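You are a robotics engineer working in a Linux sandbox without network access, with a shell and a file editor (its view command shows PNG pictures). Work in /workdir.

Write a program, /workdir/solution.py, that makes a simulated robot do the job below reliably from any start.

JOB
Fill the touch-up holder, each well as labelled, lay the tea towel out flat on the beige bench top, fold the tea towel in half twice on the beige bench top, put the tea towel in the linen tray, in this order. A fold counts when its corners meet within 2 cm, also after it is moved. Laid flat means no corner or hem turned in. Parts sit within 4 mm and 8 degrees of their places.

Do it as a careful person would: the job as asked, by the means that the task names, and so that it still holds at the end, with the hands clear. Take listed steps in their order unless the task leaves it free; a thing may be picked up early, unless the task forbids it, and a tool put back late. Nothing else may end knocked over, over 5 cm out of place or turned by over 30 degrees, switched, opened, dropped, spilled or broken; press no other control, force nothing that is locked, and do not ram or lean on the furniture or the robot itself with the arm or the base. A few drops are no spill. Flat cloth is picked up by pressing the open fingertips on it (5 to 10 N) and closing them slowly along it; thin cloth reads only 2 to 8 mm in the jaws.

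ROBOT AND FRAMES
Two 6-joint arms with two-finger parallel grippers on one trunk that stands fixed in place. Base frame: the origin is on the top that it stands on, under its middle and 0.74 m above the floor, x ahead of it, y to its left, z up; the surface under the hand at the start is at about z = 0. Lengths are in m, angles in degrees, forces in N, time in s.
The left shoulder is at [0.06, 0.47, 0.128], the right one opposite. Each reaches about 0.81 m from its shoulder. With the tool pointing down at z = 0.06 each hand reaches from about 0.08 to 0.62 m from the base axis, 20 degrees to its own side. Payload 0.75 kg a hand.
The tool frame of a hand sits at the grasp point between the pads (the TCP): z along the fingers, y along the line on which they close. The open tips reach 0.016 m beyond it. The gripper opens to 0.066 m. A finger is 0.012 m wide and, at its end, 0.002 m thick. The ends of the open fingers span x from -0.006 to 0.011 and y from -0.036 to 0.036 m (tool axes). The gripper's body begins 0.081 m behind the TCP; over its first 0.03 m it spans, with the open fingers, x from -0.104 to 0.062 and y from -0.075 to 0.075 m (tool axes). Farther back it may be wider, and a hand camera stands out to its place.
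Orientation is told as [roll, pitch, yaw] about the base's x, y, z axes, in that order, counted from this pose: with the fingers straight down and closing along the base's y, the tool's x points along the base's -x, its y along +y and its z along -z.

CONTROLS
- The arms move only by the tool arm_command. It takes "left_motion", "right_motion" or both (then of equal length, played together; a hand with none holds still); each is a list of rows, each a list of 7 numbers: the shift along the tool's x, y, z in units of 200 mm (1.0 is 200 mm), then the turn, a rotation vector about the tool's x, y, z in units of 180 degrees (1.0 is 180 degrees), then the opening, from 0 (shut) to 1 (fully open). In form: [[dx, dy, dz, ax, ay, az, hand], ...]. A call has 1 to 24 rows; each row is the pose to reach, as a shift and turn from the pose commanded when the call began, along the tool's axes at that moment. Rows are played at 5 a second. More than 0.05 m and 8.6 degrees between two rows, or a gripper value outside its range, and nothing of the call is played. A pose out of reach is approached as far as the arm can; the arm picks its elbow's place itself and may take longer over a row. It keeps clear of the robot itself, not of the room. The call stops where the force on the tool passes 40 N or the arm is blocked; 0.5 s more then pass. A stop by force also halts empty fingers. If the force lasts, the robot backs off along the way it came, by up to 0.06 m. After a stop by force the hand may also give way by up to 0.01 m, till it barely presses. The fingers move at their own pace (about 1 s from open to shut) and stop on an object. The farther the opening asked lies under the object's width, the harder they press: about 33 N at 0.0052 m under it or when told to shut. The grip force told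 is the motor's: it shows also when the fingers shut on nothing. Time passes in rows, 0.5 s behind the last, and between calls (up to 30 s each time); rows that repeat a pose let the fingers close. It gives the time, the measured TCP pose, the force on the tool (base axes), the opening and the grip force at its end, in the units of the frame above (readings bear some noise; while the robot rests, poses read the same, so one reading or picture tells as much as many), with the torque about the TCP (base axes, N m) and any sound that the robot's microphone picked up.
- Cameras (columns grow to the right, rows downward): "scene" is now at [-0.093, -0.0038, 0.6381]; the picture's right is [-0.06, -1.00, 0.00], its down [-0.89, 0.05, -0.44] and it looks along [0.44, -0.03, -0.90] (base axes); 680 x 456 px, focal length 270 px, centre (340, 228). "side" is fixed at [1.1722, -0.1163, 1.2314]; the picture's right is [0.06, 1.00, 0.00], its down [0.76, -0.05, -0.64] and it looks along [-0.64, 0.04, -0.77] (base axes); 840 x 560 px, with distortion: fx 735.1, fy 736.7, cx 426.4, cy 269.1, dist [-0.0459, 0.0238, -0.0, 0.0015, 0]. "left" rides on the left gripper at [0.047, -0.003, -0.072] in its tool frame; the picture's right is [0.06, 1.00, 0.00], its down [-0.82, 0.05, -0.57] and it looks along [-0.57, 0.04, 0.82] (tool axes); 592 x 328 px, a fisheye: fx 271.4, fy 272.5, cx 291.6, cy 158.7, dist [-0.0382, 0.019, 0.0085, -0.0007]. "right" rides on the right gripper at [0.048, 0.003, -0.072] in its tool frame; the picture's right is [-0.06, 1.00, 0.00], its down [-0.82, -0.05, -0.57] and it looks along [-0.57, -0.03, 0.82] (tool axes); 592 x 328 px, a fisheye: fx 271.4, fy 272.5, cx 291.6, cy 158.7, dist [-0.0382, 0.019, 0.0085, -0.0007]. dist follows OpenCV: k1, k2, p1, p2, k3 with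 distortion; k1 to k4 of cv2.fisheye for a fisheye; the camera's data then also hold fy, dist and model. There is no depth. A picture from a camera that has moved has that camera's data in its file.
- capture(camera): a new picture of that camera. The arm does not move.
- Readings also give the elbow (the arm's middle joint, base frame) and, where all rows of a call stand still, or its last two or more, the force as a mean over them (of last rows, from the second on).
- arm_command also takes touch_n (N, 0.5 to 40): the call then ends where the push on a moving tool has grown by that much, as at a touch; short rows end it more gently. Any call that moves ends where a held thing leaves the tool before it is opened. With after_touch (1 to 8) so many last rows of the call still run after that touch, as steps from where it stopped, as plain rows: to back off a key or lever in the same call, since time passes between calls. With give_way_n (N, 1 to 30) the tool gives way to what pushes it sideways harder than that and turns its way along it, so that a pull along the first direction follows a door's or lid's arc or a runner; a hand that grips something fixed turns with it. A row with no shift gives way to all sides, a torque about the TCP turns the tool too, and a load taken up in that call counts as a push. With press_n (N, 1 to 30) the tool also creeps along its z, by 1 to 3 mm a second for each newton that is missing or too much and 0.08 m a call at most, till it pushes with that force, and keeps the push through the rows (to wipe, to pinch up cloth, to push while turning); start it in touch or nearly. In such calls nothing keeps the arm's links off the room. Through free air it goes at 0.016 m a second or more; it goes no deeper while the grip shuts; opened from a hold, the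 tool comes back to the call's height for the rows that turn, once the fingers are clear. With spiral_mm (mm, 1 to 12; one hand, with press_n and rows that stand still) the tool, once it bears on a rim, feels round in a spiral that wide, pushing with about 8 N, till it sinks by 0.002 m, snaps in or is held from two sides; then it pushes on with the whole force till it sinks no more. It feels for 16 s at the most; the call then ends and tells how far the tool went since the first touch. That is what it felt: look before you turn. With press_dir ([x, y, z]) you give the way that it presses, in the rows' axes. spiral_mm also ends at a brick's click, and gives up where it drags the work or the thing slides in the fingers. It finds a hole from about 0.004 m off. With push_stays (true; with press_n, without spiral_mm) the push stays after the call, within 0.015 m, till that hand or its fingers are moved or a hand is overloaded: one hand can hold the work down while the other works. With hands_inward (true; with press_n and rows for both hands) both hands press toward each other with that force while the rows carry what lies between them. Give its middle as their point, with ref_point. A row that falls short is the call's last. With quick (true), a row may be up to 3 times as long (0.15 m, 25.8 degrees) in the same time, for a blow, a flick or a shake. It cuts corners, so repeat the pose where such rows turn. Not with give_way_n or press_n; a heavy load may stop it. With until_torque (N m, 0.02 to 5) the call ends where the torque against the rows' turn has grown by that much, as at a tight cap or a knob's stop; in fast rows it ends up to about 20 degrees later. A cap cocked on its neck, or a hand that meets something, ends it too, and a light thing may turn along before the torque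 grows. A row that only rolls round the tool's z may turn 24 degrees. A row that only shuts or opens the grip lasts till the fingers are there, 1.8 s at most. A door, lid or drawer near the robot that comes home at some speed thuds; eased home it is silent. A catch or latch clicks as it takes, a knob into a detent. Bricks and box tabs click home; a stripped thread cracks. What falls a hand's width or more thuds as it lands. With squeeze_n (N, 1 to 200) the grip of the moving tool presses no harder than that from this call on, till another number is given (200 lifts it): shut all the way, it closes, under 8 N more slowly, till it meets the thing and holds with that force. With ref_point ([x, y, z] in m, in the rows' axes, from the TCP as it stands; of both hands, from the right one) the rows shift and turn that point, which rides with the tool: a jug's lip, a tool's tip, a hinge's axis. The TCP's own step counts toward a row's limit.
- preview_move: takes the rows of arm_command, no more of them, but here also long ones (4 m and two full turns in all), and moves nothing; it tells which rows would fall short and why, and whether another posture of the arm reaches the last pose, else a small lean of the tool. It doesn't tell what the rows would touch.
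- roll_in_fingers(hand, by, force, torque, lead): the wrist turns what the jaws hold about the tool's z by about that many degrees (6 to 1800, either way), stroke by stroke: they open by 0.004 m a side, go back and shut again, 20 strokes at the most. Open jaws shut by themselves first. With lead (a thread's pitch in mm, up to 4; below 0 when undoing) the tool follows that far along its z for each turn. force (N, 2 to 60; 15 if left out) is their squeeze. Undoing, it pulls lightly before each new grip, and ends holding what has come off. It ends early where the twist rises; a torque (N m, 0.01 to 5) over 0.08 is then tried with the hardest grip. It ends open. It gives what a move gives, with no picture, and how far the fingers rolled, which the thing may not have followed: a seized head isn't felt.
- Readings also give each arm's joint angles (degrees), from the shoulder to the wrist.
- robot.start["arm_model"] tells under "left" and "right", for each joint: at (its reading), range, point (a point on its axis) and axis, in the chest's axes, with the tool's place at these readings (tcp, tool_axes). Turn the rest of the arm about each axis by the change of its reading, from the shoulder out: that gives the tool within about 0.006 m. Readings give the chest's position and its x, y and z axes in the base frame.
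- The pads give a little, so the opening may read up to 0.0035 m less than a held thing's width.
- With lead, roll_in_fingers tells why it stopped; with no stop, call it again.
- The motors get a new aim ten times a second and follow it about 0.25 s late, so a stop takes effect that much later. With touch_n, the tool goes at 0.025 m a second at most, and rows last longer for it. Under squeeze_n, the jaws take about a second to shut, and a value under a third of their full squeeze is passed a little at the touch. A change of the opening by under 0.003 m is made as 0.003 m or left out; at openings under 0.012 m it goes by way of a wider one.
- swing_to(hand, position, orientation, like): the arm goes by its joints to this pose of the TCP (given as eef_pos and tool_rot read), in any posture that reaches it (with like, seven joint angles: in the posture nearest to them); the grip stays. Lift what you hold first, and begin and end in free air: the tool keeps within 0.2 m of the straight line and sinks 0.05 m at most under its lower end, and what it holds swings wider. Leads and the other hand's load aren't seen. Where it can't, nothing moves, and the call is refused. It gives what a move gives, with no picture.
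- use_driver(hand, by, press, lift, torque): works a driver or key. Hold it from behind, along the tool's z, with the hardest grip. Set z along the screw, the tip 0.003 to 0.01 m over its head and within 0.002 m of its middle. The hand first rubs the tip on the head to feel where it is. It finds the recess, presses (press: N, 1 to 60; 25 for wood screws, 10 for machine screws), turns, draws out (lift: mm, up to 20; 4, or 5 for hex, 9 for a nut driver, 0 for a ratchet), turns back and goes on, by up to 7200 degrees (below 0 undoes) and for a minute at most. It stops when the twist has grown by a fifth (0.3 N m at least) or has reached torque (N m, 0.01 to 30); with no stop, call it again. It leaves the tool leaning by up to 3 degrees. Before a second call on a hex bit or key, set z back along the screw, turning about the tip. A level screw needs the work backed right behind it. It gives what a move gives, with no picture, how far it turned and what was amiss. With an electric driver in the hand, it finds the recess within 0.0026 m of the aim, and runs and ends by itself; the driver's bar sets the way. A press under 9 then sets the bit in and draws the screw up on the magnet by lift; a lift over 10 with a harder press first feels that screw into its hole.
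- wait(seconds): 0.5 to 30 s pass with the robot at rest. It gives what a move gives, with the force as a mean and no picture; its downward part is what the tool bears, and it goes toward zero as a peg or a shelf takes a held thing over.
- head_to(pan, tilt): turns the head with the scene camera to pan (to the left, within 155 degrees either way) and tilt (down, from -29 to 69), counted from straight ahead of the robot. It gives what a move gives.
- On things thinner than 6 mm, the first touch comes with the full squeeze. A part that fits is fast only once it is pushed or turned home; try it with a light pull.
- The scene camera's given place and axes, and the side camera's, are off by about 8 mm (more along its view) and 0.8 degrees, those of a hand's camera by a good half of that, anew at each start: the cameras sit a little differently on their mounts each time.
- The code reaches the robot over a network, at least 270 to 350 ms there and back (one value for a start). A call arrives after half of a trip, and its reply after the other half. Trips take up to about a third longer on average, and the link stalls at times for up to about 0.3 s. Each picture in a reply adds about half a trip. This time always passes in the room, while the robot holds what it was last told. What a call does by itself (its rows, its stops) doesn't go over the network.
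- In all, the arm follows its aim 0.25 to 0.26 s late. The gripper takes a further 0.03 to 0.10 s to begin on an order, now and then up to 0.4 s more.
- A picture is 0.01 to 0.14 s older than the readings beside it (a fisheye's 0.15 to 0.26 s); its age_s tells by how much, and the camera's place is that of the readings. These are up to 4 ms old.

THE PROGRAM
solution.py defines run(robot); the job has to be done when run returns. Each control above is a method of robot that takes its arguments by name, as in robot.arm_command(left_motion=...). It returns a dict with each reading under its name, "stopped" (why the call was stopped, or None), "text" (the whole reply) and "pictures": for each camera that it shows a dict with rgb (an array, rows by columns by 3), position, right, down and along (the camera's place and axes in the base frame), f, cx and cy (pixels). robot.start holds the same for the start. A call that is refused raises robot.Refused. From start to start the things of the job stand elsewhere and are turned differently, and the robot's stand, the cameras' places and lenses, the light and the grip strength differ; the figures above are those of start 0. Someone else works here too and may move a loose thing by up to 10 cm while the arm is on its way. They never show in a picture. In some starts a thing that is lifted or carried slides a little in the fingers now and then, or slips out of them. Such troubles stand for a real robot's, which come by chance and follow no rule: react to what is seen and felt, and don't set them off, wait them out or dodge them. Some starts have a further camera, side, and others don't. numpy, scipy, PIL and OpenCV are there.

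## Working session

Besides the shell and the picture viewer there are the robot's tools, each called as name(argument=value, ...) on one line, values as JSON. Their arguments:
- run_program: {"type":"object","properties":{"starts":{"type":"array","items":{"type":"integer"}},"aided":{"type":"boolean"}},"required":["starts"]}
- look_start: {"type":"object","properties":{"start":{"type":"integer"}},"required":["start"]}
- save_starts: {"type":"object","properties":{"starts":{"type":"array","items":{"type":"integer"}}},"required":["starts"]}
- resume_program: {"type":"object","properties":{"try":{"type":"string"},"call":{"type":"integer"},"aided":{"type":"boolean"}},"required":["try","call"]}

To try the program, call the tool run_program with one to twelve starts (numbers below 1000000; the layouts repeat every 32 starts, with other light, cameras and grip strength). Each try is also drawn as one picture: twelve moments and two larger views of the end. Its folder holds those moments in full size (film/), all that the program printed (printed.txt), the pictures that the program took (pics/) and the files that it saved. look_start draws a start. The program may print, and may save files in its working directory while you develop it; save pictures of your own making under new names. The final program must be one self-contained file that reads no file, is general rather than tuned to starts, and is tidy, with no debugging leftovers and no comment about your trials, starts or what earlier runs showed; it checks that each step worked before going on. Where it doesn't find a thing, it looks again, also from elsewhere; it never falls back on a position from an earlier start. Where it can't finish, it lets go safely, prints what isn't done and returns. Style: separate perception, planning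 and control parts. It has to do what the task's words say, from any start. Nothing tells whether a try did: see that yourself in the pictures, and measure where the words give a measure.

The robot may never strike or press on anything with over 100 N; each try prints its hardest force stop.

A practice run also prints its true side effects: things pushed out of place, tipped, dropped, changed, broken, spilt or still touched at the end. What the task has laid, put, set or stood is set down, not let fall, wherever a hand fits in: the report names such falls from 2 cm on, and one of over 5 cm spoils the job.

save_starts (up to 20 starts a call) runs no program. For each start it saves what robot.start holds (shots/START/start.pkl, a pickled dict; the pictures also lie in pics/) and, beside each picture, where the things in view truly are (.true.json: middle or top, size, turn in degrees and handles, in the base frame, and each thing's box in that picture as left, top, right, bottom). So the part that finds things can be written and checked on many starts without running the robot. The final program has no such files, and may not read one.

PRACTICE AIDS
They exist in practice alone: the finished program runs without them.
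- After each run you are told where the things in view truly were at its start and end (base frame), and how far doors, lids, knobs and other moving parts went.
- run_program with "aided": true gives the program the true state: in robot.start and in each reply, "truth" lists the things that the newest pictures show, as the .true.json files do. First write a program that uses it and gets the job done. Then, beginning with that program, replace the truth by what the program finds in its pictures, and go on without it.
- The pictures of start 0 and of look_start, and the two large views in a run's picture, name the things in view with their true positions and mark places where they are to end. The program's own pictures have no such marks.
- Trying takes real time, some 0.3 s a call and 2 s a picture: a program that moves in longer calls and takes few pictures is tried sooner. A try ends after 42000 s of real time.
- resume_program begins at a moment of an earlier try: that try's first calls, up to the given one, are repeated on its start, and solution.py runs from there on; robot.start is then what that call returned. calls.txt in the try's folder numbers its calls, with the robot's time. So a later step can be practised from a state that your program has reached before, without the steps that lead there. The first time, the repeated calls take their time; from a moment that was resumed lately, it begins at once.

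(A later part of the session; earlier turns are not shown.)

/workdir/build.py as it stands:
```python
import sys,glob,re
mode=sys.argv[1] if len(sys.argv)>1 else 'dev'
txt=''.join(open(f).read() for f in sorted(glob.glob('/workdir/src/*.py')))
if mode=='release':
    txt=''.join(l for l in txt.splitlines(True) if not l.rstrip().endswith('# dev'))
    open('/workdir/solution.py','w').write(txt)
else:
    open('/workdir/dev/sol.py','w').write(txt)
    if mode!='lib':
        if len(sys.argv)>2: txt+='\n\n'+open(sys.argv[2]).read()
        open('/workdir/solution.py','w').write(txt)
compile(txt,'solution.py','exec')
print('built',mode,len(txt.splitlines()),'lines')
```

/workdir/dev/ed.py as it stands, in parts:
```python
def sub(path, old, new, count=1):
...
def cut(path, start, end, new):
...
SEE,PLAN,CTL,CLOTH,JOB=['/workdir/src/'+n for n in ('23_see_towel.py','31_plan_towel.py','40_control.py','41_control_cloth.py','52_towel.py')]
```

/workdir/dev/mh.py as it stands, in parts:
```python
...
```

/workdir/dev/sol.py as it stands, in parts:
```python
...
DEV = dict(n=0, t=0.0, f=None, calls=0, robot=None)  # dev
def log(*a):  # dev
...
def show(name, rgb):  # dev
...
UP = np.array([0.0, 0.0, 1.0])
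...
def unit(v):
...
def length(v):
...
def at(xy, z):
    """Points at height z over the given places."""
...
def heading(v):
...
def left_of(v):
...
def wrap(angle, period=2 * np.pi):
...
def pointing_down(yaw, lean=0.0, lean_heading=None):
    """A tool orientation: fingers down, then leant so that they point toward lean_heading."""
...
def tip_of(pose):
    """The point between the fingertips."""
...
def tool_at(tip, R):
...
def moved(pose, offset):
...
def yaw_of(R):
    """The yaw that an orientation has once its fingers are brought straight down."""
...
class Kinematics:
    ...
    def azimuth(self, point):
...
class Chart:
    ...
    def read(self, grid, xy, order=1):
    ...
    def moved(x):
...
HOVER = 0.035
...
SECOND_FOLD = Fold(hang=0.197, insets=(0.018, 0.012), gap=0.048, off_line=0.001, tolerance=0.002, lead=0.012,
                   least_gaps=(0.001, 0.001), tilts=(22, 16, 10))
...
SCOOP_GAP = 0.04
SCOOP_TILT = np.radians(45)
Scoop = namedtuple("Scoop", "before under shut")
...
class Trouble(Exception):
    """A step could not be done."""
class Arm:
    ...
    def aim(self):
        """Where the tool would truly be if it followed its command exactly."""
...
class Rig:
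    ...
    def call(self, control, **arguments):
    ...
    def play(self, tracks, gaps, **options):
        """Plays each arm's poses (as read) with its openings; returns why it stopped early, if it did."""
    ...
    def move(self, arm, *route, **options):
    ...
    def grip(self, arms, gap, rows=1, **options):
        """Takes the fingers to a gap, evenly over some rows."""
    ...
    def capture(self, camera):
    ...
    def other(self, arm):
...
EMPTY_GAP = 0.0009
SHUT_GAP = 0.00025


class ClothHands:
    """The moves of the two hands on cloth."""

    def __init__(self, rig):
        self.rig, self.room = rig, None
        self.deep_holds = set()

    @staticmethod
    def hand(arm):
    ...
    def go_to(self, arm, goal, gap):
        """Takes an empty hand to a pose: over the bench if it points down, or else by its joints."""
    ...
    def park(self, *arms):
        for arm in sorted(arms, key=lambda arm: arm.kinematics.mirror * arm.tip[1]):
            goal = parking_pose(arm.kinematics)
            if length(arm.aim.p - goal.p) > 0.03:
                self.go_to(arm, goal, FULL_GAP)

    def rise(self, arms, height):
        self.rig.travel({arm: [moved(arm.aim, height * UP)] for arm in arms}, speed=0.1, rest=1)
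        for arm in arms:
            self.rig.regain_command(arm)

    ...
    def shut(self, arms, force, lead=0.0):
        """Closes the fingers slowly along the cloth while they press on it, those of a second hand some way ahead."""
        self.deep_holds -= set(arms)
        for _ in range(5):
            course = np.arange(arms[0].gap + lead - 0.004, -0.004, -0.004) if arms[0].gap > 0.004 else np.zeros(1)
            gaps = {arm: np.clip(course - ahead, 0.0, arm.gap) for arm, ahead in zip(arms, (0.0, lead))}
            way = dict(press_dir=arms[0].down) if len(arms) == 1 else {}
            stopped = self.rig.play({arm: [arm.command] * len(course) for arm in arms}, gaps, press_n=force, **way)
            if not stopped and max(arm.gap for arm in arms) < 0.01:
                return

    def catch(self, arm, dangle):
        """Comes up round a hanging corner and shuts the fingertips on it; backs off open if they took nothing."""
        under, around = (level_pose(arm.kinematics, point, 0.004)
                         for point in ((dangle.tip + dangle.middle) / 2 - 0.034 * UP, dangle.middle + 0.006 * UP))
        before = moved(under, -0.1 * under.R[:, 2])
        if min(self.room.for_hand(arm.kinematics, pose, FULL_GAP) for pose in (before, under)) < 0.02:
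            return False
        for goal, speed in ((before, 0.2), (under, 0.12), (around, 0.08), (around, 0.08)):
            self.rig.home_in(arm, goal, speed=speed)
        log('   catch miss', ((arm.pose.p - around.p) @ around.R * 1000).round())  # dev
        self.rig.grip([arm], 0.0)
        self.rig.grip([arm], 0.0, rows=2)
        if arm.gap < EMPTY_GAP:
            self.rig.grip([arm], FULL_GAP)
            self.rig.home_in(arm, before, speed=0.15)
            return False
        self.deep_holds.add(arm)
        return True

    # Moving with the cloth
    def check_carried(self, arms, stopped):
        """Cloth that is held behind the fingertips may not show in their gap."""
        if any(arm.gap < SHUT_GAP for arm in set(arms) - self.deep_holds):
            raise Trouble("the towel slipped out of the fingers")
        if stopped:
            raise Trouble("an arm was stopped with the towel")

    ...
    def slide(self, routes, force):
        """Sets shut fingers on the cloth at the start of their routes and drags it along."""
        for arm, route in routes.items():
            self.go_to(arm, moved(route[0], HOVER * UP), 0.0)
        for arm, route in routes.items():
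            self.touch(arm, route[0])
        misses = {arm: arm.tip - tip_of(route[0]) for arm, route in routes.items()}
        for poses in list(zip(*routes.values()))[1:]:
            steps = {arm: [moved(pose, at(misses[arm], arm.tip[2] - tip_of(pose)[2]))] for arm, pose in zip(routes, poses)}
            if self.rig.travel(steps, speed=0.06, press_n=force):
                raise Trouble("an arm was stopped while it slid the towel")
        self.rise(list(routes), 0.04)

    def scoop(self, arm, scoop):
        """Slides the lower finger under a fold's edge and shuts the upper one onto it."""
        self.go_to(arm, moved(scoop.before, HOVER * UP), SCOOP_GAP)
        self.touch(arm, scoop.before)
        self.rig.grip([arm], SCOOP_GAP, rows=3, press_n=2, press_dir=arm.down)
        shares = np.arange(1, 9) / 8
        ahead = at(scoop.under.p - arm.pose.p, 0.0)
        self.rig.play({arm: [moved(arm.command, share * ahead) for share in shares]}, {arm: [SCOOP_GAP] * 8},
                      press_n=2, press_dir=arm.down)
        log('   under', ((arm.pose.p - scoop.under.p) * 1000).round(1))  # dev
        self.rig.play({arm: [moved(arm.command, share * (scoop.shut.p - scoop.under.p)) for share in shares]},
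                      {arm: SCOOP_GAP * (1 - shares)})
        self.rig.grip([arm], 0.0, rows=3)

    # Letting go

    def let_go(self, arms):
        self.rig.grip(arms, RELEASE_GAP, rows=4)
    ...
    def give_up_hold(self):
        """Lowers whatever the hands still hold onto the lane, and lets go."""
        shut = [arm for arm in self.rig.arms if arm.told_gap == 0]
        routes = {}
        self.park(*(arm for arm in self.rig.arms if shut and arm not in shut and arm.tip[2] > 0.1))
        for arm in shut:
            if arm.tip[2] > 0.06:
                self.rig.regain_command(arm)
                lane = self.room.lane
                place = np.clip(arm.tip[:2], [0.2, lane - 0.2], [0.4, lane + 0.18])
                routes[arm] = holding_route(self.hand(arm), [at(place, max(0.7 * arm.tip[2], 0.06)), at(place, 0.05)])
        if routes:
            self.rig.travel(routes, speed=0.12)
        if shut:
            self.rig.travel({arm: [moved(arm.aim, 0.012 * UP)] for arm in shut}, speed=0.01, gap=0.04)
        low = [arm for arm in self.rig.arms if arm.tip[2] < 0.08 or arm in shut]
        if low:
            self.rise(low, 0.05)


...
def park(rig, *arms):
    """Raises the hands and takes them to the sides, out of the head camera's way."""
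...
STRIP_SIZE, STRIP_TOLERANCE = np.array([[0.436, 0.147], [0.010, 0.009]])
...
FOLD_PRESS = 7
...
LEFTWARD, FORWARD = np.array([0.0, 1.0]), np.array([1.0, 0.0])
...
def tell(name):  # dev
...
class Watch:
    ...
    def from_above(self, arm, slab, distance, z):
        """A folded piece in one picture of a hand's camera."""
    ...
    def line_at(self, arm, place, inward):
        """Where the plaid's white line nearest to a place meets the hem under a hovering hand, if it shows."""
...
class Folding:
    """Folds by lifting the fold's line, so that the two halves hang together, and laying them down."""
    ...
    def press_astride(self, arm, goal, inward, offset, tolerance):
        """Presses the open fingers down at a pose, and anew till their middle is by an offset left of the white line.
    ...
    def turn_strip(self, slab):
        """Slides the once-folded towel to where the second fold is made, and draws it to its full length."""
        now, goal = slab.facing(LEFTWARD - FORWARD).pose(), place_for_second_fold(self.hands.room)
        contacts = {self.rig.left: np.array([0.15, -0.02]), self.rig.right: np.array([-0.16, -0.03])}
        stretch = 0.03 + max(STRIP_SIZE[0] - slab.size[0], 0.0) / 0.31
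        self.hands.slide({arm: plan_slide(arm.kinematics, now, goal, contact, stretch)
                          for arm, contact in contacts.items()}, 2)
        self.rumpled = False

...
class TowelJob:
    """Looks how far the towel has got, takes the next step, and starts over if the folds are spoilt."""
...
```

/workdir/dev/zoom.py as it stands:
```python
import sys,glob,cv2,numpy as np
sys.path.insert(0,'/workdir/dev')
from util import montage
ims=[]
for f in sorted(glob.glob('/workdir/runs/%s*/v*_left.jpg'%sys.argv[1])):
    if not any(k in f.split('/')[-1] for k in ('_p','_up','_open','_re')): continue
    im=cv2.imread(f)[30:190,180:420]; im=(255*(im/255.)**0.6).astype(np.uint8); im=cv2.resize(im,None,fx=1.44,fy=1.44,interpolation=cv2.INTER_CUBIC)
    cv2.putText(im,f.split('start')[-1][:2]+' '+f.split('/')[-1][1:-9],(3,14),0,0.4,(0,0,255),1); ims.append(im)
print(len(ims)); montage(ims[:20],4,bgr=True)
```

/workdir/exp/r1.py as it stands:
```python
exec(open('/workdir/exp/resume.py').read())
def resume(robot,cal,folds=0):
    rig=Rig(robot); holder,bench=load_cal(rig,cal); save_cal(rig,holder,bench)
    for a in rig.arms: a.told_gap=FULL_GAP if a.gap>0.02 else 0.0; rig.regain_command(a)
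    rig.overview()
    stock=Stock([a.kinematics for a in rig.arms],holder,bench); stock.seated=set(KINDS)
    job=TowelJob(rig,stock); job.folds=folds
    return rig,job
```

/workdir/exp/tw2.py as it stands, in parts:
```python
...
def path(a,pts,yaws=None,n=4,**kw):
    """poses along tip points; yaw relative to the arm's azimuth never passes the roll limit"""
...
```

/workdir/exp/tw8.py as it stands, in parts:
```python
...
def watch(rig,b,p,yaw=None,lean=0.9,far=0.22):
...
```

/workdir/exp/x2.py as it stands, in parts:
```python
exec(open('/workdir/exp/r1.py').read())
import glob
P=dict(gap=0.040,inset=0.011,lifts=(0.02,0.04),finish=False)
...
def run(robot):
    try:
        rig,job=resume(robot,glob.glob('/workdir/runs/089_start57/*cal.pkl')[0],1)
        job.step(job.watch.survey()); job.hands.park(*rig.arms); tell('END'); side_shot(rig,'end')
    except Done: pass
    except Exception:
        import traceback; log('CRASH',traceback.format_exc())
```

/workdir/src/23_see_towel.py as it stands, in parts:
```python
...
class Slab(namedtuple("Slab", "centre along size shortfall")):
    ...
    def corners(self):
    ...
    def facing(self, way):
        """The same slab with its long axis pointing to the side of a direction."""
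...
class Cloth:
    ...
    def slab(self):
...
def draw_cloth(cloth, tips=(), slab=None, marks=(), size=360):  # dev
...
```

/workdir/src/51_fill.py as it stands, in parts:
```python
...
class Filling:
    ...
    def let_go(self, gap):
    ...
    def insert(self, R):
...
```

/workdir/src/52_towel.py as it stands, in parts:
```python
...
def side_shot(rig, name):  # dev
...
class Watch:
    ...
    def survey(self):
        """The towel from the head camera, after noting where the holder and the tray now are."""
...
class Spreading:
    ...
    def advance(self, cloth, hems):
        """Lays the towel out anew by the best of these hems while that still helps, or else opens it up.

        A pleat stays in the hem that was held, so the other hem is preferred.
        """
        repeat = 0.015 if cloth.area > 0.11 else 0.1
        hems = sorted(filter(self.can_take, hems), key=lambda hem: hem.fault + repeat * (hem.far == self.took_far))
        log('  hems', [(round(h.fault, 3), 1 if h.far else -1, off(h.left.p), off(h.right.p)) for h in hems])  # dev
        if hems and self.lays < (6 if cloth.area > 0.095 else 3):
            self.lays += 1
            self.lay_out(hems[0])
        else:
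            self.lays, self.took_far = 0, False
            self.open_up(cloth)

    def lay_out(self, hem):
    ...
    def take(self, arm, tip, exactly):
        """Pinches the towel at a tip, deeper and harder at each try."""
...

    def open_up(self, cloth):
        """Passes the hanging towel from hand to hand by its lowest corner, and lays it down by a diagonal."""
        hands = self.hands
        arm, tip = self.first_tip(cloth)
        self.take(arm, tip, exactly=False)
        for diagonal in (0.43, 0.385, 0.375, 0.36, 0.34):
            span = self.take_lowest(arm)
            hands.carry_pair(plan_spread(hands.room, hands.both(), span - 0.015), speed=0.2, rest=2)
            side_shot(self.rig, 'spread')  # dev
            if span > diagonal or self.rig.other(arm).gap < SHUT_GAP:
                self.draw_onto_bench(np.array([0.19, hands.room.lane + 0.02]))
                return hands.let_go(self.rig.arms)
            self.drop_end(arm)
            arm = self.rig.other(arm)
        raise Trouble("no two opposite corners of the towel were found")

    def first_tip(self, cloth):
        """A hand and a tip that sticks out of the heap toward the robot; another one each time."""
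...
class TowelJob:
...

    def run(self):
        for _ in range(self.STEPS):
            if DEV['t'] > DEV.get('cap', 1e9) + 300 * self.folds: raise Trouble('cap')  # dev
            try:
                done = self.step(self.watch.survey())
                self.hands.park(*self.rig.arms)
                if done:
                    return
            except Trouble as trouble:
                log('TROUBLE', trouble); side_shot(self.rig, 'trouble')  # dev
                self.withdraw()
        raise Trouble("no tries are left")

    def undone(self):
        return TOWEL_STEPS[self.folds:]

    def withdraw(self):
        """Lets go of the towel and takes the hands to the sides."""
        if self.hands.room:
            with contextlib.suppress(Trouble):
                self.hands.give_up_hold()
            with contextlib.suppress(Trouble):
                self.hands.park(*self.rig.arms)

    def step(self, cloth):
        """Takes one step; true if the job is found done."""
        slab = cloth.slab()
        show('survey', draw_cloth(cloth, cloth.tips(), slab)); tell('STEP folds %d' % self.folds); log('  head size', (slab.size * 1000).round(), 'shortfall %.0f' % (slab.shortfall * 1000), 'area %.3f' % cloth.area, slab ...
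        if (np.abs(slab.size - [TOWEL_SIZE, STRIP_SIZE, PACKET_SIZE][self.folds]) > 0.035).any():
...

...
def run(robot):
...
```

View /workdir/tmp/a.png

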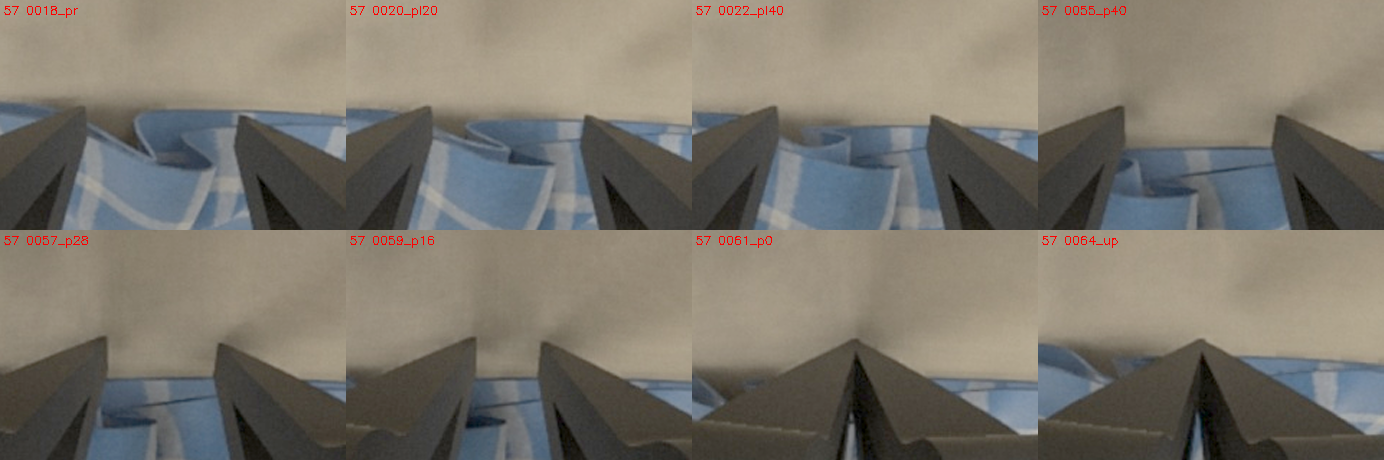

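```bash
cd /workdir && cat dev/ed.py && python3 - <<'E'
import sys; sys.path.insert(0,'dev')
from ed import *
sub(CLOTH,'''SHUT_GAP = 0.00025

''','''SHUT_GAP = 0.00025


class Dangling(Trouble):
    """The towel has come to hang from one hand."""

    def __init__(self, why, arm):
        super().__init__(why)
        self.arm = arm

''')
sub(CLOTH,'''        self.deep_holds = set()
''','''        self.deep_holds, self.have_held = set(), set()
''')
sub(CLOTH,'''    def rise(self, arms, height):''','''    def clear_away(self):
        """Parks both hands, after feeling that the towel does not cling to those that have held it."""
        arms = [arm for arm in self.rig.arms if arm in self.have_held]
        if arms:
            self.rise(arms, max(0.12 - min(tip_of(arm.aim)[2] for arm in arms), 0.01))
            self.rig.grip(arms, 0.0)
            self.rig.grip(arms, 0.0, rows=2)
            log('  CLING', [arm.gap for arm in arms])  # dev
        for arm in arms:
            if arm.gap > 2 * SHUT_GAP:
                raise Dangling("the towel clings to a finger", arm)
            self.have_held.remove(arm)
        self.park(*self.rig.arms)

    def rise(self, arms, height):''')
sub(CLOTH,'''        self.deep_holds -= set(arms)
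''','''        self.deep_holds -= set(arms)
        self.have_held |= set(arms)
''')
sub(CLOTH,'''        self.deep_holds.add(arm)
''','''        self.deep_holds.add(arm)
        self.have_held.add(arm)
''')
sub(CLOTH,'''        if any(arm.gap < SHUT_GAP for arm in set(arms) - self.deep_holds):
            raise Trouble("the towel slipped out of the fingers")
''','''        holding = [arm for arm in arms if arm.gap > SHUT_GAP or arm in self.deep_holds]
        if not holding:
            raise Trouble("the towel slipped out of the fingers")
        if len(holding) < len(arms):
            raise Dangling("the towel slipped out of one hand", holding[0])
''')
sub(CLOTH,'''        self.rig.grip([arm], 0.0, rows=3)

    # Letting go''','''        self.rig.grip([arm], 0.0, rows=3)
        self.deep_holds.discard(arm)
        self.have_held.add(arm)

    # Letting go''')
sub(CLOTH,'''        """Lowers whatever the hands still hold onto the lane, and lets go."""''','''        """Lowers whatever the hands still hold onto the lane, well back from the far edge, and lets go."""''')
sub(CLOTH,'''                place = np.clip(arm.tip[:2], [0.2, lane - 0.2], [0.4, lane + 0.18])''','''                place = (0.22, np.clip(arm.tip[1], lane - 0.19, lane + 0.18))''')
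sub(JOB,'''            self.lays, self.took_far = 0, False
            self.open_up(cloth)
''','''            arm, tip = self.first_tip(cloth)
            self.take(arm, tip, exactly=False)
            self.open_up(arm)
''')
sub(JOB,'''    def open_up(self, cloth):
        """Passes the hanging towel from hand to hand by its lowest corner, and lays it down by a diagonal."""
        hands = self.hands
        arm, tip = self.first_tip(cloth)
        self.take(arm, tip, exactly=False)
''','''    def open_up(self, arm):
        """Passes the towel that a hand holds to and fro by its lowest corner, and lays it down by a diagonal."""
        hands = self.hands
        self.lays, self.took_far = 0, False
        hands.park(self.rig.other(arm))
''')
cut(JOB,'''    def run(self):
        for _ in range(self.STEPS):''','''    def undone(self):''','''    def run(self):
        holder = None
        for _ in range(self.STEPS):
            if DEV['t'] > DEV.get('cap', 1e9) + 300 * self.folds: raise Trouble('cap')  # dev
            try:
                if holder:
                    self.folds = 0
                    self.spreading.open_up(holder)
                self.hands.clear_away()
                if self.step(self.watch.survey()):
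                    return self.hands.clear_away()
                holder = None
            except Dangling as dangling:
                log('TROUBLE', dangling); side_shot(self.rig, 'trouble')  # dev
                holder = dangling.arm
            except Trouble:
                log('TROUBLE', sys.exc_info()[1]); side_shot(self.rig, 'trouble')  # dev
                holder = None
                self.let_go()
        raise Trouble("no tries are left")

''')
cut(JOB,'''    def withdraw(self):
        """Lets go of the towel and''','''    def step(self, cloth):''','''    def let_go(self):
        if self.hands.room:
            with contextlib.suppress(Trouble):
                self.hands.give_up_hold()

    def withdraw(self):
        """Lets go of the towel and takes the hands to the sides."""
        self.let_go()
        with contextlib.suppress(Trouble):
            self.hands.clear_away()

''')
E
sed -n '/^class TowelJob/,/def step/p' src/52_towel.py; grep -n "park\|def withdraw" -A1 src/51_fill.py | head -40
```

```text
def sub(path, old, new, count=1):
    s=open(path).read(); assert old in s, (path, old[:60]); open(path,'w').write(s.replace(old,new,count))
def cut(path, start, end, new):
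    s=open(path).read(); i=s.index(start); j=s.index(end,i); open(path,'w').write(s[:i]+new+s[j:])
SEE,PLAN,CTL,CLOTH,JOB=['/workdir/src/'+n for n in ('23_see_towel.py','31_plan_towel.py','40_control.py','41_control_cloth.py','52_towel.py')]
class TowelJob:
    """Looks how far the towel has got, takes the next step, and starts over if the folds are spoilt."""

    STEPS = 45

    def __init__(self, rig, stock):
        self.rig, self.hands = rig, ClothHands(rig)
        self.watch = Watch(rig, stock, self.hands)
        self.spreading = Spreading(rig, self.hands, self.watch)
        self.folding = Folding(rig, self.hands, self.watch)
        self.folds = self.second_tries = 0

    def run(self):
        holder = None
        for _ in range(self.STEPS):
            if DEV['t'] > DEV.get('cap', 1e9) + 300 * self.folds: raise Trouble('cap')  # dev
            try:
                if holder:
                    self.folds = 0
                    self.spreading.open_up(holder)
                self.hands.clear_away()
                if self.step(self.watch.survey()):
                    return self.hands.clear_away()
                holder = None
            except Dangling as dangling:
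                log('TROUBLE', dangling); side_shot(self.rig, 'trouble')  # dev
                holder = dangling.arm
            except Trouble:
                log('TROUBLE', sys.exc_info()[1]); side_shot(self.rig, 'trouble')  # dev
                holder = None
                self.let_go()
        raise Trouble("no tries are left")

    def undone(self):
        return TOWEL_STEPS[self.folds:]

    def let_go(self):
        if self.hands.room:
            with contextlib.suppress(Trouble):
                self.hands.give_up_hold()

    def withdraw(self):
        """Lets go of the towel and takes the hands to the sides."""
        self.let_go()
        with contextlib.suppress(Trouble):
            self.hands.clear_away()

    def step(self, cloth):
108:                return park(self.rig, self.arm)
109-        raise Trouble("a container was not found or could not be set in its well")
--
128:    def withdraw(self):
129-        """Sets down what the hand holds and takes it to the side."""
--
132:            park(self.rig, self.arm)
133-
--
155:        park(self.rig, self.arm)
156-        view = self.rig.overview()
--
288:            park(self.rig, self.arm)
289-            stock.survey(self.rig.overview())
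```

```bash
cd /workdir && python3 - <<'E'
import sys; sys.path.insert(0,'dev')
from ed import *
sub(CLOTH,'''            if length(arm.aim.p - goal.p) > 0.03:''','''            if self.room and length(arm.aim.p - goal.p) > 0.03:''')
sub(JOB,'''        if self.hands.room:
            with contextlib.suppress(Trouble):
                self.hands.give_up_hold()
''','''        with contextlib.suppress(Trouble):
            self.hands.give_up_hold()
''')
E
cat > exp/x3.py <<'E'
import traceback
DEV.update(cap=1150)
class Done(BaseException): pass
def cam(rig,arm,name): show(name+'_'+arm.side, rig.capture(arm.side).rgb)
def trial(job,slab,P,n):
    self=job.folding; rig=self.rig; L,R=arms=rig.arms; hands=self.hands
    fold=SECOND_FOLD._replace(insets=(P['inset']/1000,P['rinset']/1000),gap=P['gap']/1000)
    plan=self.plan(fold,slab.place(0,1),slab.place(0,-1))
    if plan is None: return log('NOPLAN',P)
    inwards=unit(plan.ends[::-1]-plan.ends)
    for arm, pose in zip(arms, plan.pinches): hands.go_to(arm, moved(pose, HOVER * UP), fold.gap)
    def press(i):
        place = self.watch.line_at(arms[i], plan.ends[i], inwards[i])
        self.press_astride(arms[i], moved(plan.pinches[i], at(place - plan.ends[i], 0.0)), inwards[i], 0.0, (0.0025,0.004)[i])
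        return (arms[i].tip[:2]-place)@inwards[i]
    lead=P['lead']
    if lead=='pre':
        press(1); c=fold.gap-np.array([0.004,0.008,0.011,0.011]); lead=10
        rig.play({R:[R.command]*4},{R:c},press_n=7,press_dir=R.down,push_stays=True); ins=press(0)
    else: ins=press(0); press(1)
    if P['force']!=7: rig.grip(arms[:1],fold.gap,rows=4,press_n=P['force'],press_dir=L.down,push_stays=True)
    c0=corners()
    hands.shut(arms if lead>=0 else arms[::-1],P['force'],abs(lead)/1000); f=L.force[2]; cam(rig,L,'p0'); rig.capture('scene'); c=corners()
    d=lambda c:np.array([length(c[0]-c[3]),length(c[1]-c[2])])
    log('TRIAL',n,P,'| %.1f %.1f'%(L.gap*1000,R.gap*1000),'| ins %.0f f %.0f yaw %.0f'%(ins*1000,f,np.degrees(yaw_of(L.pose.R))),'short',((d(c0)-d(c))*1000).round(),'dist',(length(c-L.tip)*1000).round(),'z',(c[:,2]*1000).round())
    rig.grip(arms, min(fold.gap,0.048), rows=10, press_n=FOLD_PRESS); hands.rise(arms,0.05)
def fold_again(job,rough):
    if abs(rough.along[0])<0.97: return job.folding.turn_strip(rough)
    rng=np.random.default_rng(int(DEV['t']*1000)); n=0
    def levels(v):
        while True: yield from [v[i] for i in rng.permutation(len(v))]
    F=dict(gap=levels([33,41,60]),lead=levels([-10,8,40,'pre']),inset=levels([6,12,27]),force=levels([3.5,12]),rinset=levels([10,22]))
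    while DEV['t']<1620:
        try:
            cloth=job.watch.from_above(job.rig.left,rough,0.28,0.005); slab=rough=cloth.slab().facing(FORWARD)
            show('strip', draw_cloth(cloth, slab=slab, marks=corners())); tell('strip'); log('  size', (slab.size * 1000).round(), 'shortfall %.0f' % (slab.shortfall * 1000))
            if slab.size[1]>0.2: break
            if slab.size[0]>0.42 and slab.size[1]<0.165 or DEV.get('again'):
                DEV['again']=False; trial(job,slab,{k:next(v) for k,v in F.items()},n); n+=1
            else: DEV['again']=True
            job.folding.turn_strip(slab._replace(size=np.minimum(slab.size,[0.42,1])))
        except Trouble as t:
            log('TROUBLE',t); job.let_go(); job.rig.call('wait',seconds=10)
    raise Done
TowelJob.fold_again=fold_again
_run=run
def run(robot):
    try: _run(robot)
    except Done: pass
    except Exception: log('CRASH',traceback.format_exc())
E
cat > exp/x3r.py <<'E'
exec(open('/workdir/exp/r1.py').read())
exec(open('/workdir/exp/x3.py').read().replace('<1620','<1030'))
import glob
def _run(robot):
    rig,job=resume(robot,glob.glob('/workdir/runs/089_start57/*cal.pkl')[0],1); job.run()
E
grep -n "^class Slab" -A4 src/23_see_towel.py; python3 build.py dev exp/x3r.py
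```

```text
18:class Slab(namedtuple("Slab", "centre along size shortfall")):
19-    """The rectangle round a piece of cloth; shortfall is the farthest that the cloth stays inside its border."""
20-
21-    def place(self, along, across):
22-        """The point at these shares, from -1 to 1, of the half length and the half width."""
built dev 3278 lines
```

resume_program(try="089_start57", call=495, aided=true)

```text
start 57: the program ran to its end; ended at 1154 s after 139 calls; force stops 0; side effects: none; picture: runs/093_start57/film.png
truly, at the start (base frame, m): cleaner bottle middle [0.229, 0.003, 0.053], turned -155.0 degrees; swab tube middle [0.187, 0.341, 0.043], turned 61.0 degrees; cavity paint pot middle [0.213, 0.203, 0.03], turned -113.0 degrees; primer pot middle [0.072, 0.094, 0.03], turned 124.0 degrees; thinner bottle middle [0.241, 0.087, 0.04], turned 11.0 degrees; polish jar middle [0.106, 0.016, 0.028], turned 103.0 degrees; grease pot middle [0.089, 0.256, 0.028], turned 150.0 degrees; brush tube middle [0.074, 0.32, 0.043], turned -172.0 degrees; sanding paste pot middle [0.33, 0.254, 0.028], turned -92.0 degrees; tea towel middle [0.437, -0.105, 0.022], its own corners [[0.431, -0.142, 0.001], [0.332, -0.193, 0.015], [0.477, -0.003, 0.001], [0.537, -0.145, 0.001]], 22% lying open; beige bench top top [0.26, -0.12, 0.0], turned 90.0 degrees; tray top [0.41, -0.515, 0.004], turned 90.0 degrees; touch-up holder middle [0.475, 0.22, 0.016], turned 90.0 degrees; linen tray middle [0.41, -0.515, 0.015], turned 90.0 degrees
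truly, at the end (base frame, m): cleaner bottle middle [0.409, 0.161, 0.059], turned -126.0 degrees; swab tube middle [0.409, 0.221, 0.049], turned 73.0 degrees; cavity paint pot middle [0.409, 0.28, 0.036], turned -81.0 degrees; primer pot middle [0.471, 0.159, 0.036], turned 176.0 degrees; thinner bottle middle [0.47, 0.22, 0.046], turned 26.0 degrees; polish jar middle [0.472, 0.279, 0.034], turned 113.0 degrees; grease pot middle [0.532, 0.16, 0.034], turned -140.0 degrees; brush tube middle [0.531, 0.219, 0.049], turned -111.0 degrees; sanding paste pot middle [0.532, 0.278, 0.034], turned -75.0 degrees; tea towel middle [0.317, -0.071, 0.003], its own corners [[0.517, -0.016, 0.006], [0.521, -0.016, 0.001], [0.131, 0.032, 0.001], [0.133, 0.025, 0.004]], 49% lying open; beige bench top top [0.26, -0.12, 0.0], turned 90.0 degrees; tray top [0.41, -0.515, 0.004], turned 90.0 degrees; touch-up holder middle [0.476, 0.22, 0.016], turned 90.0 degrees
```

```bash
cd /workdir; grep -v "holder\|tray\|stopped\|level" runs/093*/log.txt | cut -c1-200 | tail -n +3 | head -50
```

```text
[6 916] strip TRUE [[534, -39, 6], [537, -37, 1], [127, 41, 1], [129, 35, 4]] 01 6 32 7 03 412 12 417 02 415 13 414 open 0.51 top 0.011
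[6 916]   size [428. 151.] shortfall 13
[6 916]    fold plan 54 22 [ 0.375 -0.037] [array([  25., -100.]), array([  15., -100.])] room [0.032, 0.094] [0.02, 0.062] margin [0.06, 0.23]
[9 924]   line left [3.3 4.4]
[14 931]   ASTRIDE left 6.0 want 0.0 by joints [7.1 7. ]
[21 941]   ASTRIDE left -2.3 want 0.0 by joints [-3.8  1.4]
[22 941]   line right [ 7.7 -2.6]
[27 949]   ASTRIDE right -3.3 want 0.0 by joints [-3.5  5.4]
[31 964] TRIAL 0 {'gap': 60, 'lead': 8, 'inset': 12, 'force': 3.5, 'rinset': 22} | 6.1 2.6 | ins 13 f 5 yaw -100 short [43. 40.] dist [190. 195. 183. 180.] z [7. 1. 1. 4.]
[35 978]    tight transfer 0.020
[47 1001] strip TRUE [[511, -28, 6], [516, -29, 1], [132, 30, 1], [134, 24, 4]] 01 7 32 7 03 381 12 389 02 383 13 386 open 0.47 top 0.021
[47 1001]   size [391. 162.] shortfall 17
[59 1020] strip TRUE [[514, -27, 6], [519, -27, 1], [131, 31, 1], [133, 24, 4]] 01 7 32 8 03 384 12 392 02 387 13 389 open 0.48 top 0.021
[59 1020]   size [402. 161.] shortfall 15
[59 1020]    fold plan 54 22 [ 0.375 -0.037] [array([ 25., -97.]), array([  0., -97.])] room [0.025, 0.104] [0.012, 0.075] margin [0.1, 0.15]
[63 1031]   line left [16.6 23.5]
[73 1045]   ASTRIDE left -8.3 want 0.0 by joints [3.  3.1]
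[80 1054]   ASTRIDE left 3.2 want 0.0 by joints [13.8  2.9]
[92 1072]   ASTRIDE left -6.0 want 0.0 by joints [ 6.8 -1.4]
[103 1087]   ASTRIDE left 11.0 want 0.0 by joints [19.2  1.3]
[115 1105]   ASTRIDE left -6.3 want 0.0 by joints [0.4 0.2]
[116 1105]   line right [7.7 9.7]
[121 1112]   ASTRIDE right 0.5 want 0.0 by joints [-1.3  1.9]
[125 1123] TRIAL 1 {'gap': 41, 'lead': 40, 'inset': 6, 'force': 12, 'rinset': 10} | 0.0 2.6 | ins 6 f 12 yaw -97 short [14. 15.] dist [189. 193. 184. 181.] z [6. 1. 1. 4.]
```

```bash
cd /workdir/dev && python3 mh.py 093 3 460 0,1,0,1 strip p0; sed -n 330,345p ../src/31_plan_towel.py
```

```text
5

def plan_slide(kinematics, now, goal, contact, stretch=0.0):
    """Poses for shut fingers that rest on a point of a flat piece and take it along from one pose to another."""
    frames = [now] + in_steps([now, goal], 0.05)
    points = [placed(frame, at(contact * scale, 0.003))
              for scale, frame in zip(np.linspace(1, 1 + stretch, len(frames)), frames)]
    turned = np.linspace(0, turn_between(now.R, goal.R)[2], len(frames))
    first, last = kinematics.azimuth(points[0]), kinematics.azimuth(points[-1])
    yaw = first + wrap(last - first - turned[-1]) / 2
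    return [reaching(kinematics, point, pointing_down(yaw + angle)) for point, angle in zip(points, turned)]


SCOOP_GAP = 0.04
SCOOP_TILT = np.radians(45)
Scoop = namedtuple("Scoop", "before under shut")
```

View /workdir/tmp/a.png

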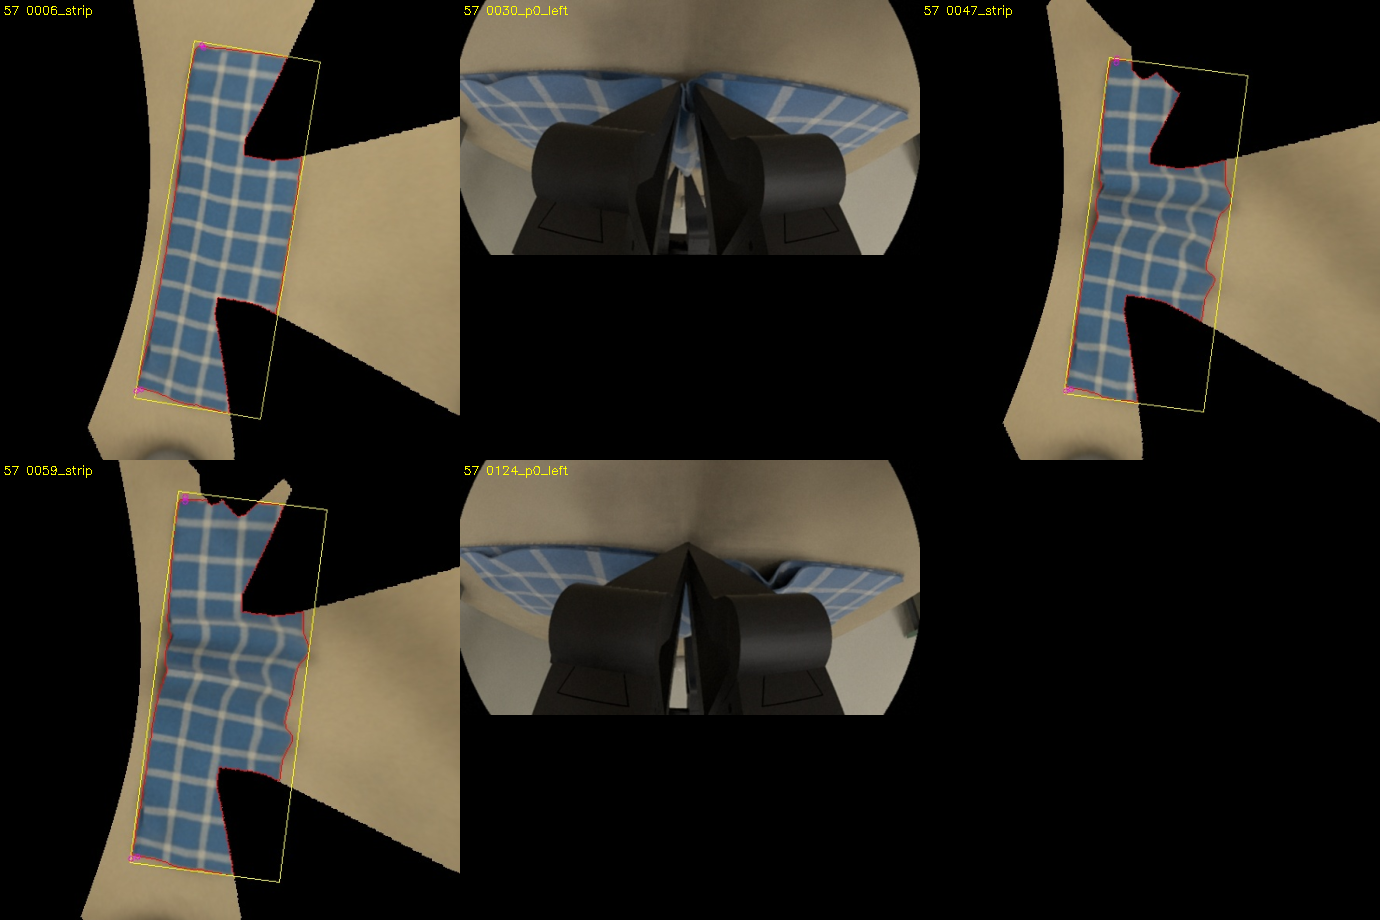

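```bash
cd /workdir && sed -n 345,400p src/31_plan_towel.py; grep -n "def line_at_hem" -A22 src/23_see_towel.py;  grep -n "def white_line" -A28 src/23_see_towel.py
```

```text
def plan_scoop(kinematics, room, nose, outward):
    """How the lower finger slides on the bench under a fold's edge and the upper one shuts on it; or None."""
    yaw = min((heading(outward) + side * np.pi / 2 for side in (-1, 1)),
              key=lambda yaw: abs(wrap(yaw - kinematics.azimuth(nose))))
    R = pointing_down(yaw, SCOOP_TILT, heading(-outward))
    to_lower_tip = -np.sign(R[2, 1]) * R[:, 1] * SCOOP_GAP / 2
    before, under = (tool_at(at(nose + ahead * outward, 0.0) - to_lower_tip, R) for ahead in (0.02, -0.022))
    fits = room.for_route(kinematics, [moved(before, 0.06 * UP), before, under], SCOOP_GAP, margin=0.1) > 0.012
    return Scoop(before, under, moved(under, to_lower_tip)) if fits else None


def plan_carry(hand, tray, outward):
    """Routes that lift a scooped packet, take it beyond the tray's far rim, and lay it in over that rim."""
    kinematics, start = hand
    nose, hang, way = tip_of(start)[:2], SECOND_FOLD.hang, -tray.R[:2, 0]
    hold = relative(edge_frame(nose, tip_of(start)[2], outward, SCOOP_TILT), start)
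    rim = tray.p[:2] - TRAY_HALF[0] * way

    def pose(xy, z, way):
        poses = [compose(edge_frame(xy, z, way, tilt), hold) for tilt in np.radians(np.arange(22, 61, 4))]
        return next((pose for pose in poses if kinematics.margin(moved(pose, 0.02 * UP)) > 0.1), poses[-1])

    high = hang + 0.075
    lift = [moved(start, 0.025 * UP)] + [pose(nose - back * outward, z, outward)
                                         for back, z in ((0.03, 0.12), (0.09, hang), (0.11, high))]
    course = [(-0.045, hang + 0.012), (0.02, hang + 0.012), (0.055, hang - 0.003), (0.085, hang - 0.038),
              (0.107, hang - 0.072), (0.14, hang - 0.095), (0.2, 0.056), (TRAY_HALF[0] + 0.088, 0.022)]
    return lift, pose(rim - 0.045 * way, high, way), [pose(rim + inside * way, z, way) for inside, z in course]
149:    def line_at_hem(self, place, inward):
150-        """Where the plaid's white line that runs inward from near a place meets the hem; None if none shows."""
151-        found = self.white_line(place, inward, (0.008, 0.07))
152-        if found is None:
153-            return None
154-        line = found[0] + np.arange(-0.03, 0.03, 0.0005)[:, None] * found[1]
155-        covered = self.chart.read(self.mask, line) > 0.5
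156-        return line[covered.argmax()] if covered.any() and not covered[0] else None
157-
158-
159-Hem = namedtuple("Hem", "fault left right far")
160-
161-
162-def hem_between(left, right, middle, fault=0.0):
163-    """A long hem; it is a far one if it lies beyond the cloth's middle."""
164-    blunt = sum(abs(tip.angle - SHARP_CORNER) for tip in (left, right))
165-    fault += 0.5 * max(TOWEL_SIZE[0] - length(left.p - right.p), 0.0) + 0.02 * blunt
166-    return Hem(fault, left, right, (middle - right.p) @ left_of(left.p - right.p) > 0)
167-
168-
169-def long_hems(cloth):
170-    """The pairs of tips that look like the ends of a long hem which lies uppermost."""
171-    hems = []
132:    def white_line(self, place, inward, depths):
133-        """A point abreast of a place and the direction of the plaid's nearest white line that runs inward; or None."""
134-        offsets = np.arange(-PLAID_PITCH / 2, PLAID_PITCH / 2, 0.00025)
135-        inner = ndimage.binary_erosion(self.mask & self.seen, iterations=int(0.003 / self.chart.cell))
136-        best = (0.12, None)
137-        for slant in np.radians(np.arange(-8, 9)):
138-            way = direction(heading(inward) + slant)
139-            places = place + offsets[:, None, None] * left_of(way) + np.arange(*depths, 0.002)[:, None] * way
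140-            valid = self.chart.read(inner, places) > 0.99
141-            count = valid.sum(axis=1)
142-            profile = (self.chart.read(self.redness, places) * valid).sum(axis=1) / np.maximum(count, 1)
143-            if (count > 8).mean() > 0.5:
144-                rise = ndimage.gaussian_filter1d(np.where(count > 8, profile - np.median(profile[count > 8]), 0.0), 8)
145-                if rise.max() > best[0]:
146-                    best = (rise.max(), (place + offsets[rise.argmax()] * left_of(way), way))
147-        return best[1]
148-
149-    def line_at_hem(self, place, inward):
150-        """Where the plaid's white line that runs inward from near a place meets the hem; None if none shows."""
151-        found = self.white_line(place, inward, (0.008, 0.07))
152-        if found is None:
153-            return None
154-        line = found[0] + np.arange(-0.03, 0.03, 0.0005)[:, None] * found[1]
155-        covered = self.chart.read(self.mask, line) > 0.5
156-        return line[covered.argmax()] if covered.any() and not covered[0] else None
157-
158-
159-Hem = namedtuple("Hem", "fault left right far")
160-
```

```bash
cd /workdir && python3 - <<'E'
import sys; sys.path.insert(0,'dev')
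from ed import *
sub(JOB,'''stretch = 0.03 + max(STRIP_SIZE[0] - slab.size[0], 0.0) / 0.31''','''stretch = (0.05 + max(STRIP_SIZE[0] - slab.size[0], 0.0)) / 0.31''')
sub(CLOTH,'''                raise Trouble("an arm was stopped while it slid the towel")
''','''                raise Trouble("an arm was stopped while it slid the towel")
            log('   slide', *[((arm.tip - tip_of(pose)) * 1000).round() for arm, pose in zip(routes, poses)], *[arm.force for arm in routes])  # dev
''')
E
cat > exp/x4.py <<'E'
exec(open('/workdir/exp/r1.py').read())
import glob
P=dict(gap=0.048,inset=0.012,lift=0.03,finish=True,stretch=True)
exec(open('/workdir/exp/var.py').read())
SECOND_FOLD=SECOND_FOLD._replace(insets=(P['inset'],0.016),gap=P['gap'])
def cam(rig,arm,name): show(name+'_'+arm.side, rig.capture(arm.side).rgb)
class Done(Exception): pass
_pp=pinch_poses
def pinch_poses(k,room,spot,across,gap,slack=0):
    if k.mirror*k.shoulder[1]!=0 and k.shoulder[1]>0: return _pp(k,room,spot,across,gap,slack)
    inward=-left_of(across); inward=inward*np.sign(inward[1])
    return [(i*0.1,tool_at(spot,pointing_down(y,SCOOP_TILT,heading(inward)))) for i,y in enumerate(sorted((heading(inward)+s*np.pi/2 for s in (-1,1)),key=lambda y:abs(wrap(y-k.azimuth(spot)))))]
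def pinch_line(self, fold, plan):
    rig=self.rig; L,R=rig.arms
    hands, arms, inwards = self.hands, self.rig.arms, unit(plan.ends[::-1] - plan.ends)
    def scoop_at(nose):
        Rr=plan.pinches[1].R; low=-np.sign(Rr[2,1])*Rr[:,1]*SCOOP_GAP/2
        b,u=(tool_at(at(nose-a*inwards[1],0.0)-low,Rr) for a in (0.016,-0.020)); return Scoop(b,u,moved(u,low))
    hands.go_to(L, moved(plan.pinches[0], HOVER * UP), fold.gap)
    hands.go_to(R, moved(scoop_at(plan.ends[1]).before, HOVER * UP), SCOOP_GAP)
    place = self.watch.line_at(L, plan.ends[0], inwards[0])
    self.press_astride(L, moved(plan.pinches[0], at(place - plan.ends[0], 0.0)), inwards[0], 0.0, fold.tolerance)
    nose=self.watch.line_at(R, plan.ends[1], inwards[1])
    hands.scoop(R,scoop_at(nose)); log('RIGHT',R.gap,R.tip,nose); cam(rig,R,'sc'); cam(rig,L,'pr'); tell('r'); pinched={R:R.pose}
    rig.move(R,moved(pinched[R],(P['lift']+0.012)*UP),speed=0.05,rest=1); cam(rig,R,'sl'); cam(rig,L,'pl'); log(R.tip,L.force); tell('lift')
    for g in (0.036,0.024,0.012):
        course=np.array([g+0.008,g+0.004,g])
        rig.play({L:[L.command]*len(course)},{L:course},press_n=FOLD_PRESS,press_dir=L.down)
        cam(rig,L,'p%d'%(g*1000))
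    hands.shut([L],FOLD_PRESS); cam(rig,L,'p0'); pinched[L]=L.pose
    log('  SHUT', [arm.gap for arm in arms]); tell('pinched')
    hands.rise([L],0.04); cam(rig,L,'up')
    if not P['finish'] or L.gap<0.0032: raise Done
    return pinched
Folding.pinch_line=pinch_line
def run(robot):
    try:
        rig,job=resume(robot,glob.glob('/workdir/runs/089_start57/*cal.pkl')[0],1)
        if P['stretch']: job.folding.turn_strip(job.watch.survey().slab()); job.hands.park(*rig.arms)
        job.step(job.watch.survey()); job.hands.clear_away(); tell('END'); side_shot(rig,'end')
    except Done: pass
    except Exception:
        import traceback; log('CRASH',traceback.format_exc())
E
python3 build.py dev exp/x4.py
```

```text
built dev 3317 lines
```

resume_program(try="089_start57", call=495, aided=true)

```text
start 57: the program ran to its end; ended at 1015 s after 65 calls; force stops 0; side effects: tk towel is still touched; picture: runs/094_start57/film.png
truly, at the start (base frame, m): cleaner bottle middle [0.229, 0.003, 0.053], turned -155.0 degrees; swab tube middle [0.187, 0.341, 0.043], turned 61.0 degrees; cavity paint pot middle [0.213, 0.203, 0.03], turned -113.0 degrees; primer pot middle [0.072, 0.094, 0.03], turned 124.0 degrees; thinner bottle middle [0.241, 0.087, 0.04], turned 11.0 degrees; polish jar middle [0.106, 0.016, 0.028], turned 103.0 degrees; grease pot middle [0.089, 0.256, 0.028], turned 150.0 degrees; brush tube middle [0.074, 0.32, 0.043], turned -172.0 degrees; sanding paste pot middle [0.33, 0.254, 0.028], turned -92.0 degrees; tea towel middle [0.437, -0.105, 0.022], its own corners [[0.431, -0.142, 0.001], [0.332, -0.193, 0.015], [0.477, -0.003, 0.001], [0.537, -0.145, 0.001]], 22% lying open; beige bench top top [0.26, -0.12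, 0.0], turned 90.0 degrees; tray top [0.41, -0.515, 0.004], turned 90.0 degrees; touch-up holder middle [0.475, 0.22, 0.016], turned 90.0 degrees; linen tray middle [0.41, -0.515, 0.015], turned 90.0 degrees
truly, at the end (base frame, m): cleaner bottle middle [0.409, 0.161, 0.059], turned -126.0 degrees; swab tube middle [0.409, 0.221, 0.049], turned 73.0 degrees; cavity paint pot middle [0.409, 0.28, 0.036], turned -81.0 degrees; primer pot middle [0.471, 0.159, 0.036], turned 176.0 degrees; thinner bottle middle [0.47, 0.22, 0.046], turned 26.0 degrees; polish jar middle [0.472, 0.279, 0.034], turned 113.0 degrees; grease pot middle [0.532, 0.16, 0.034], turned -140.0 degrees; brush tube middle [0.531, 0.219, 0.049], turned -111.0 degrees; sanding paste pot middle [0.532, 0.278, 0.034], turned -75.0 degrees; tea towel middle [0.321, -0.051, 0.007], its own corners [[0.516, 0.003, 0.006], [0.519, 0.005, 0.001], [0.138, 0.039, 0.001], [0.14, 0.032, 0.004]], 45% lying open; beige bench top top [0.26, -0.12, 0.0], turned 90.0 degrees; tray top [0.41, -0.515, 0.004], turned 90.0 degrees; touch-up holder middle [0.476, 0.22, 0.016], turned 90.0 degrees; linen tray middle [0.41, -0.515, 0.015], turned 90.0 degrees
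```

```bash
cd /workdir; grep -v "holder\|tray\|stopped\|level\|  lay " runs/094*/log.txt | cut -c1-170 | head -60; python3 dev/zoom.py 094
```

```text
[11 929]    slide [-0.  4. -0.] [2. 0. 1.] [-0.8  6.7 -0.4] [4.4 4.5 2.8]
[17 942] STEP folds 1 TRUE [[548, -12, 5], [550, -11, 1], [124, 32, 1], [126, 27, 4]] 01 5 32 6 03 424 12 428 02 426 13 426 open 0.51 top 0.011
[17 942]   head size [444. 151.] shortfall 10 area 0.065 [ 0.3292 -0.0594] lane -0.133
[19 947] strip TRUE [[548, -12, 5], [550, -11, 1], [124, 32, 1], [126, 27, 4]] 01 5 32 6 03 424 12 428 02 426 13 426 open 0.51 top 0.011
[19 947]   size [433. 147.] shortfall 10 turn -4.4 [ 0.3291 -0.056 ]
[19 947]    fold plan 54 16 [ 0.375 -0.037] [array([ 30., -94.]), array([45., -4.])] room [0.029, 0.066] [0.01, 0.014] margin [0.13, 0.16]
[22 954]   line left [1.7 0.2]
[27 962]   ASTRIDE left 2.8 want 0.0 by joints [2.4 2.8]
[34 972]   ASTRIDE left 2.5 want 0.0 by joints [-0.   2.5]
[41 981]   ASTRIDE left 2.0 want 0.0 by joints [-4.2  1.1]
[42 981]   line right [ 8.1 -3.9]
[47 992]    under [-1.9 -2.   2. ]
[49 996] RIGHT 0.0026 [ 0.3163 -0.1085  0.0062] [ 0.3151 -0.1324]
[51 996] r TRUE [[543, -15, 5], [545, -13, 1], [122, 29, 1], [124, 22, 4]] 01 5 32 8 03 421 12 425 02 423 13 422 open 0.49 top 0.019
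[54 999] [ 0.3118 -0.1096  0.031 ] [-0.6 -2.5  8.2]
[54 999] lift TRUE [[539, -17, 5], [543, -16, 1], [122, 29, 1], [124, 22, 4]] 01 6 32 8 03 417 12 423 02 420 13 421 open 0.49 top 0.04
[62 1010]   SHUT [0.0022, 0.0019]
[62 1010] pinched TRUE [[521, 1, 6], [524, 3, 1], [138, 39, 1], [140, 32, 4]] 01 6 32 8 03 382 12 388 02 385 13 385 open 0.46 top 0.043
7
```

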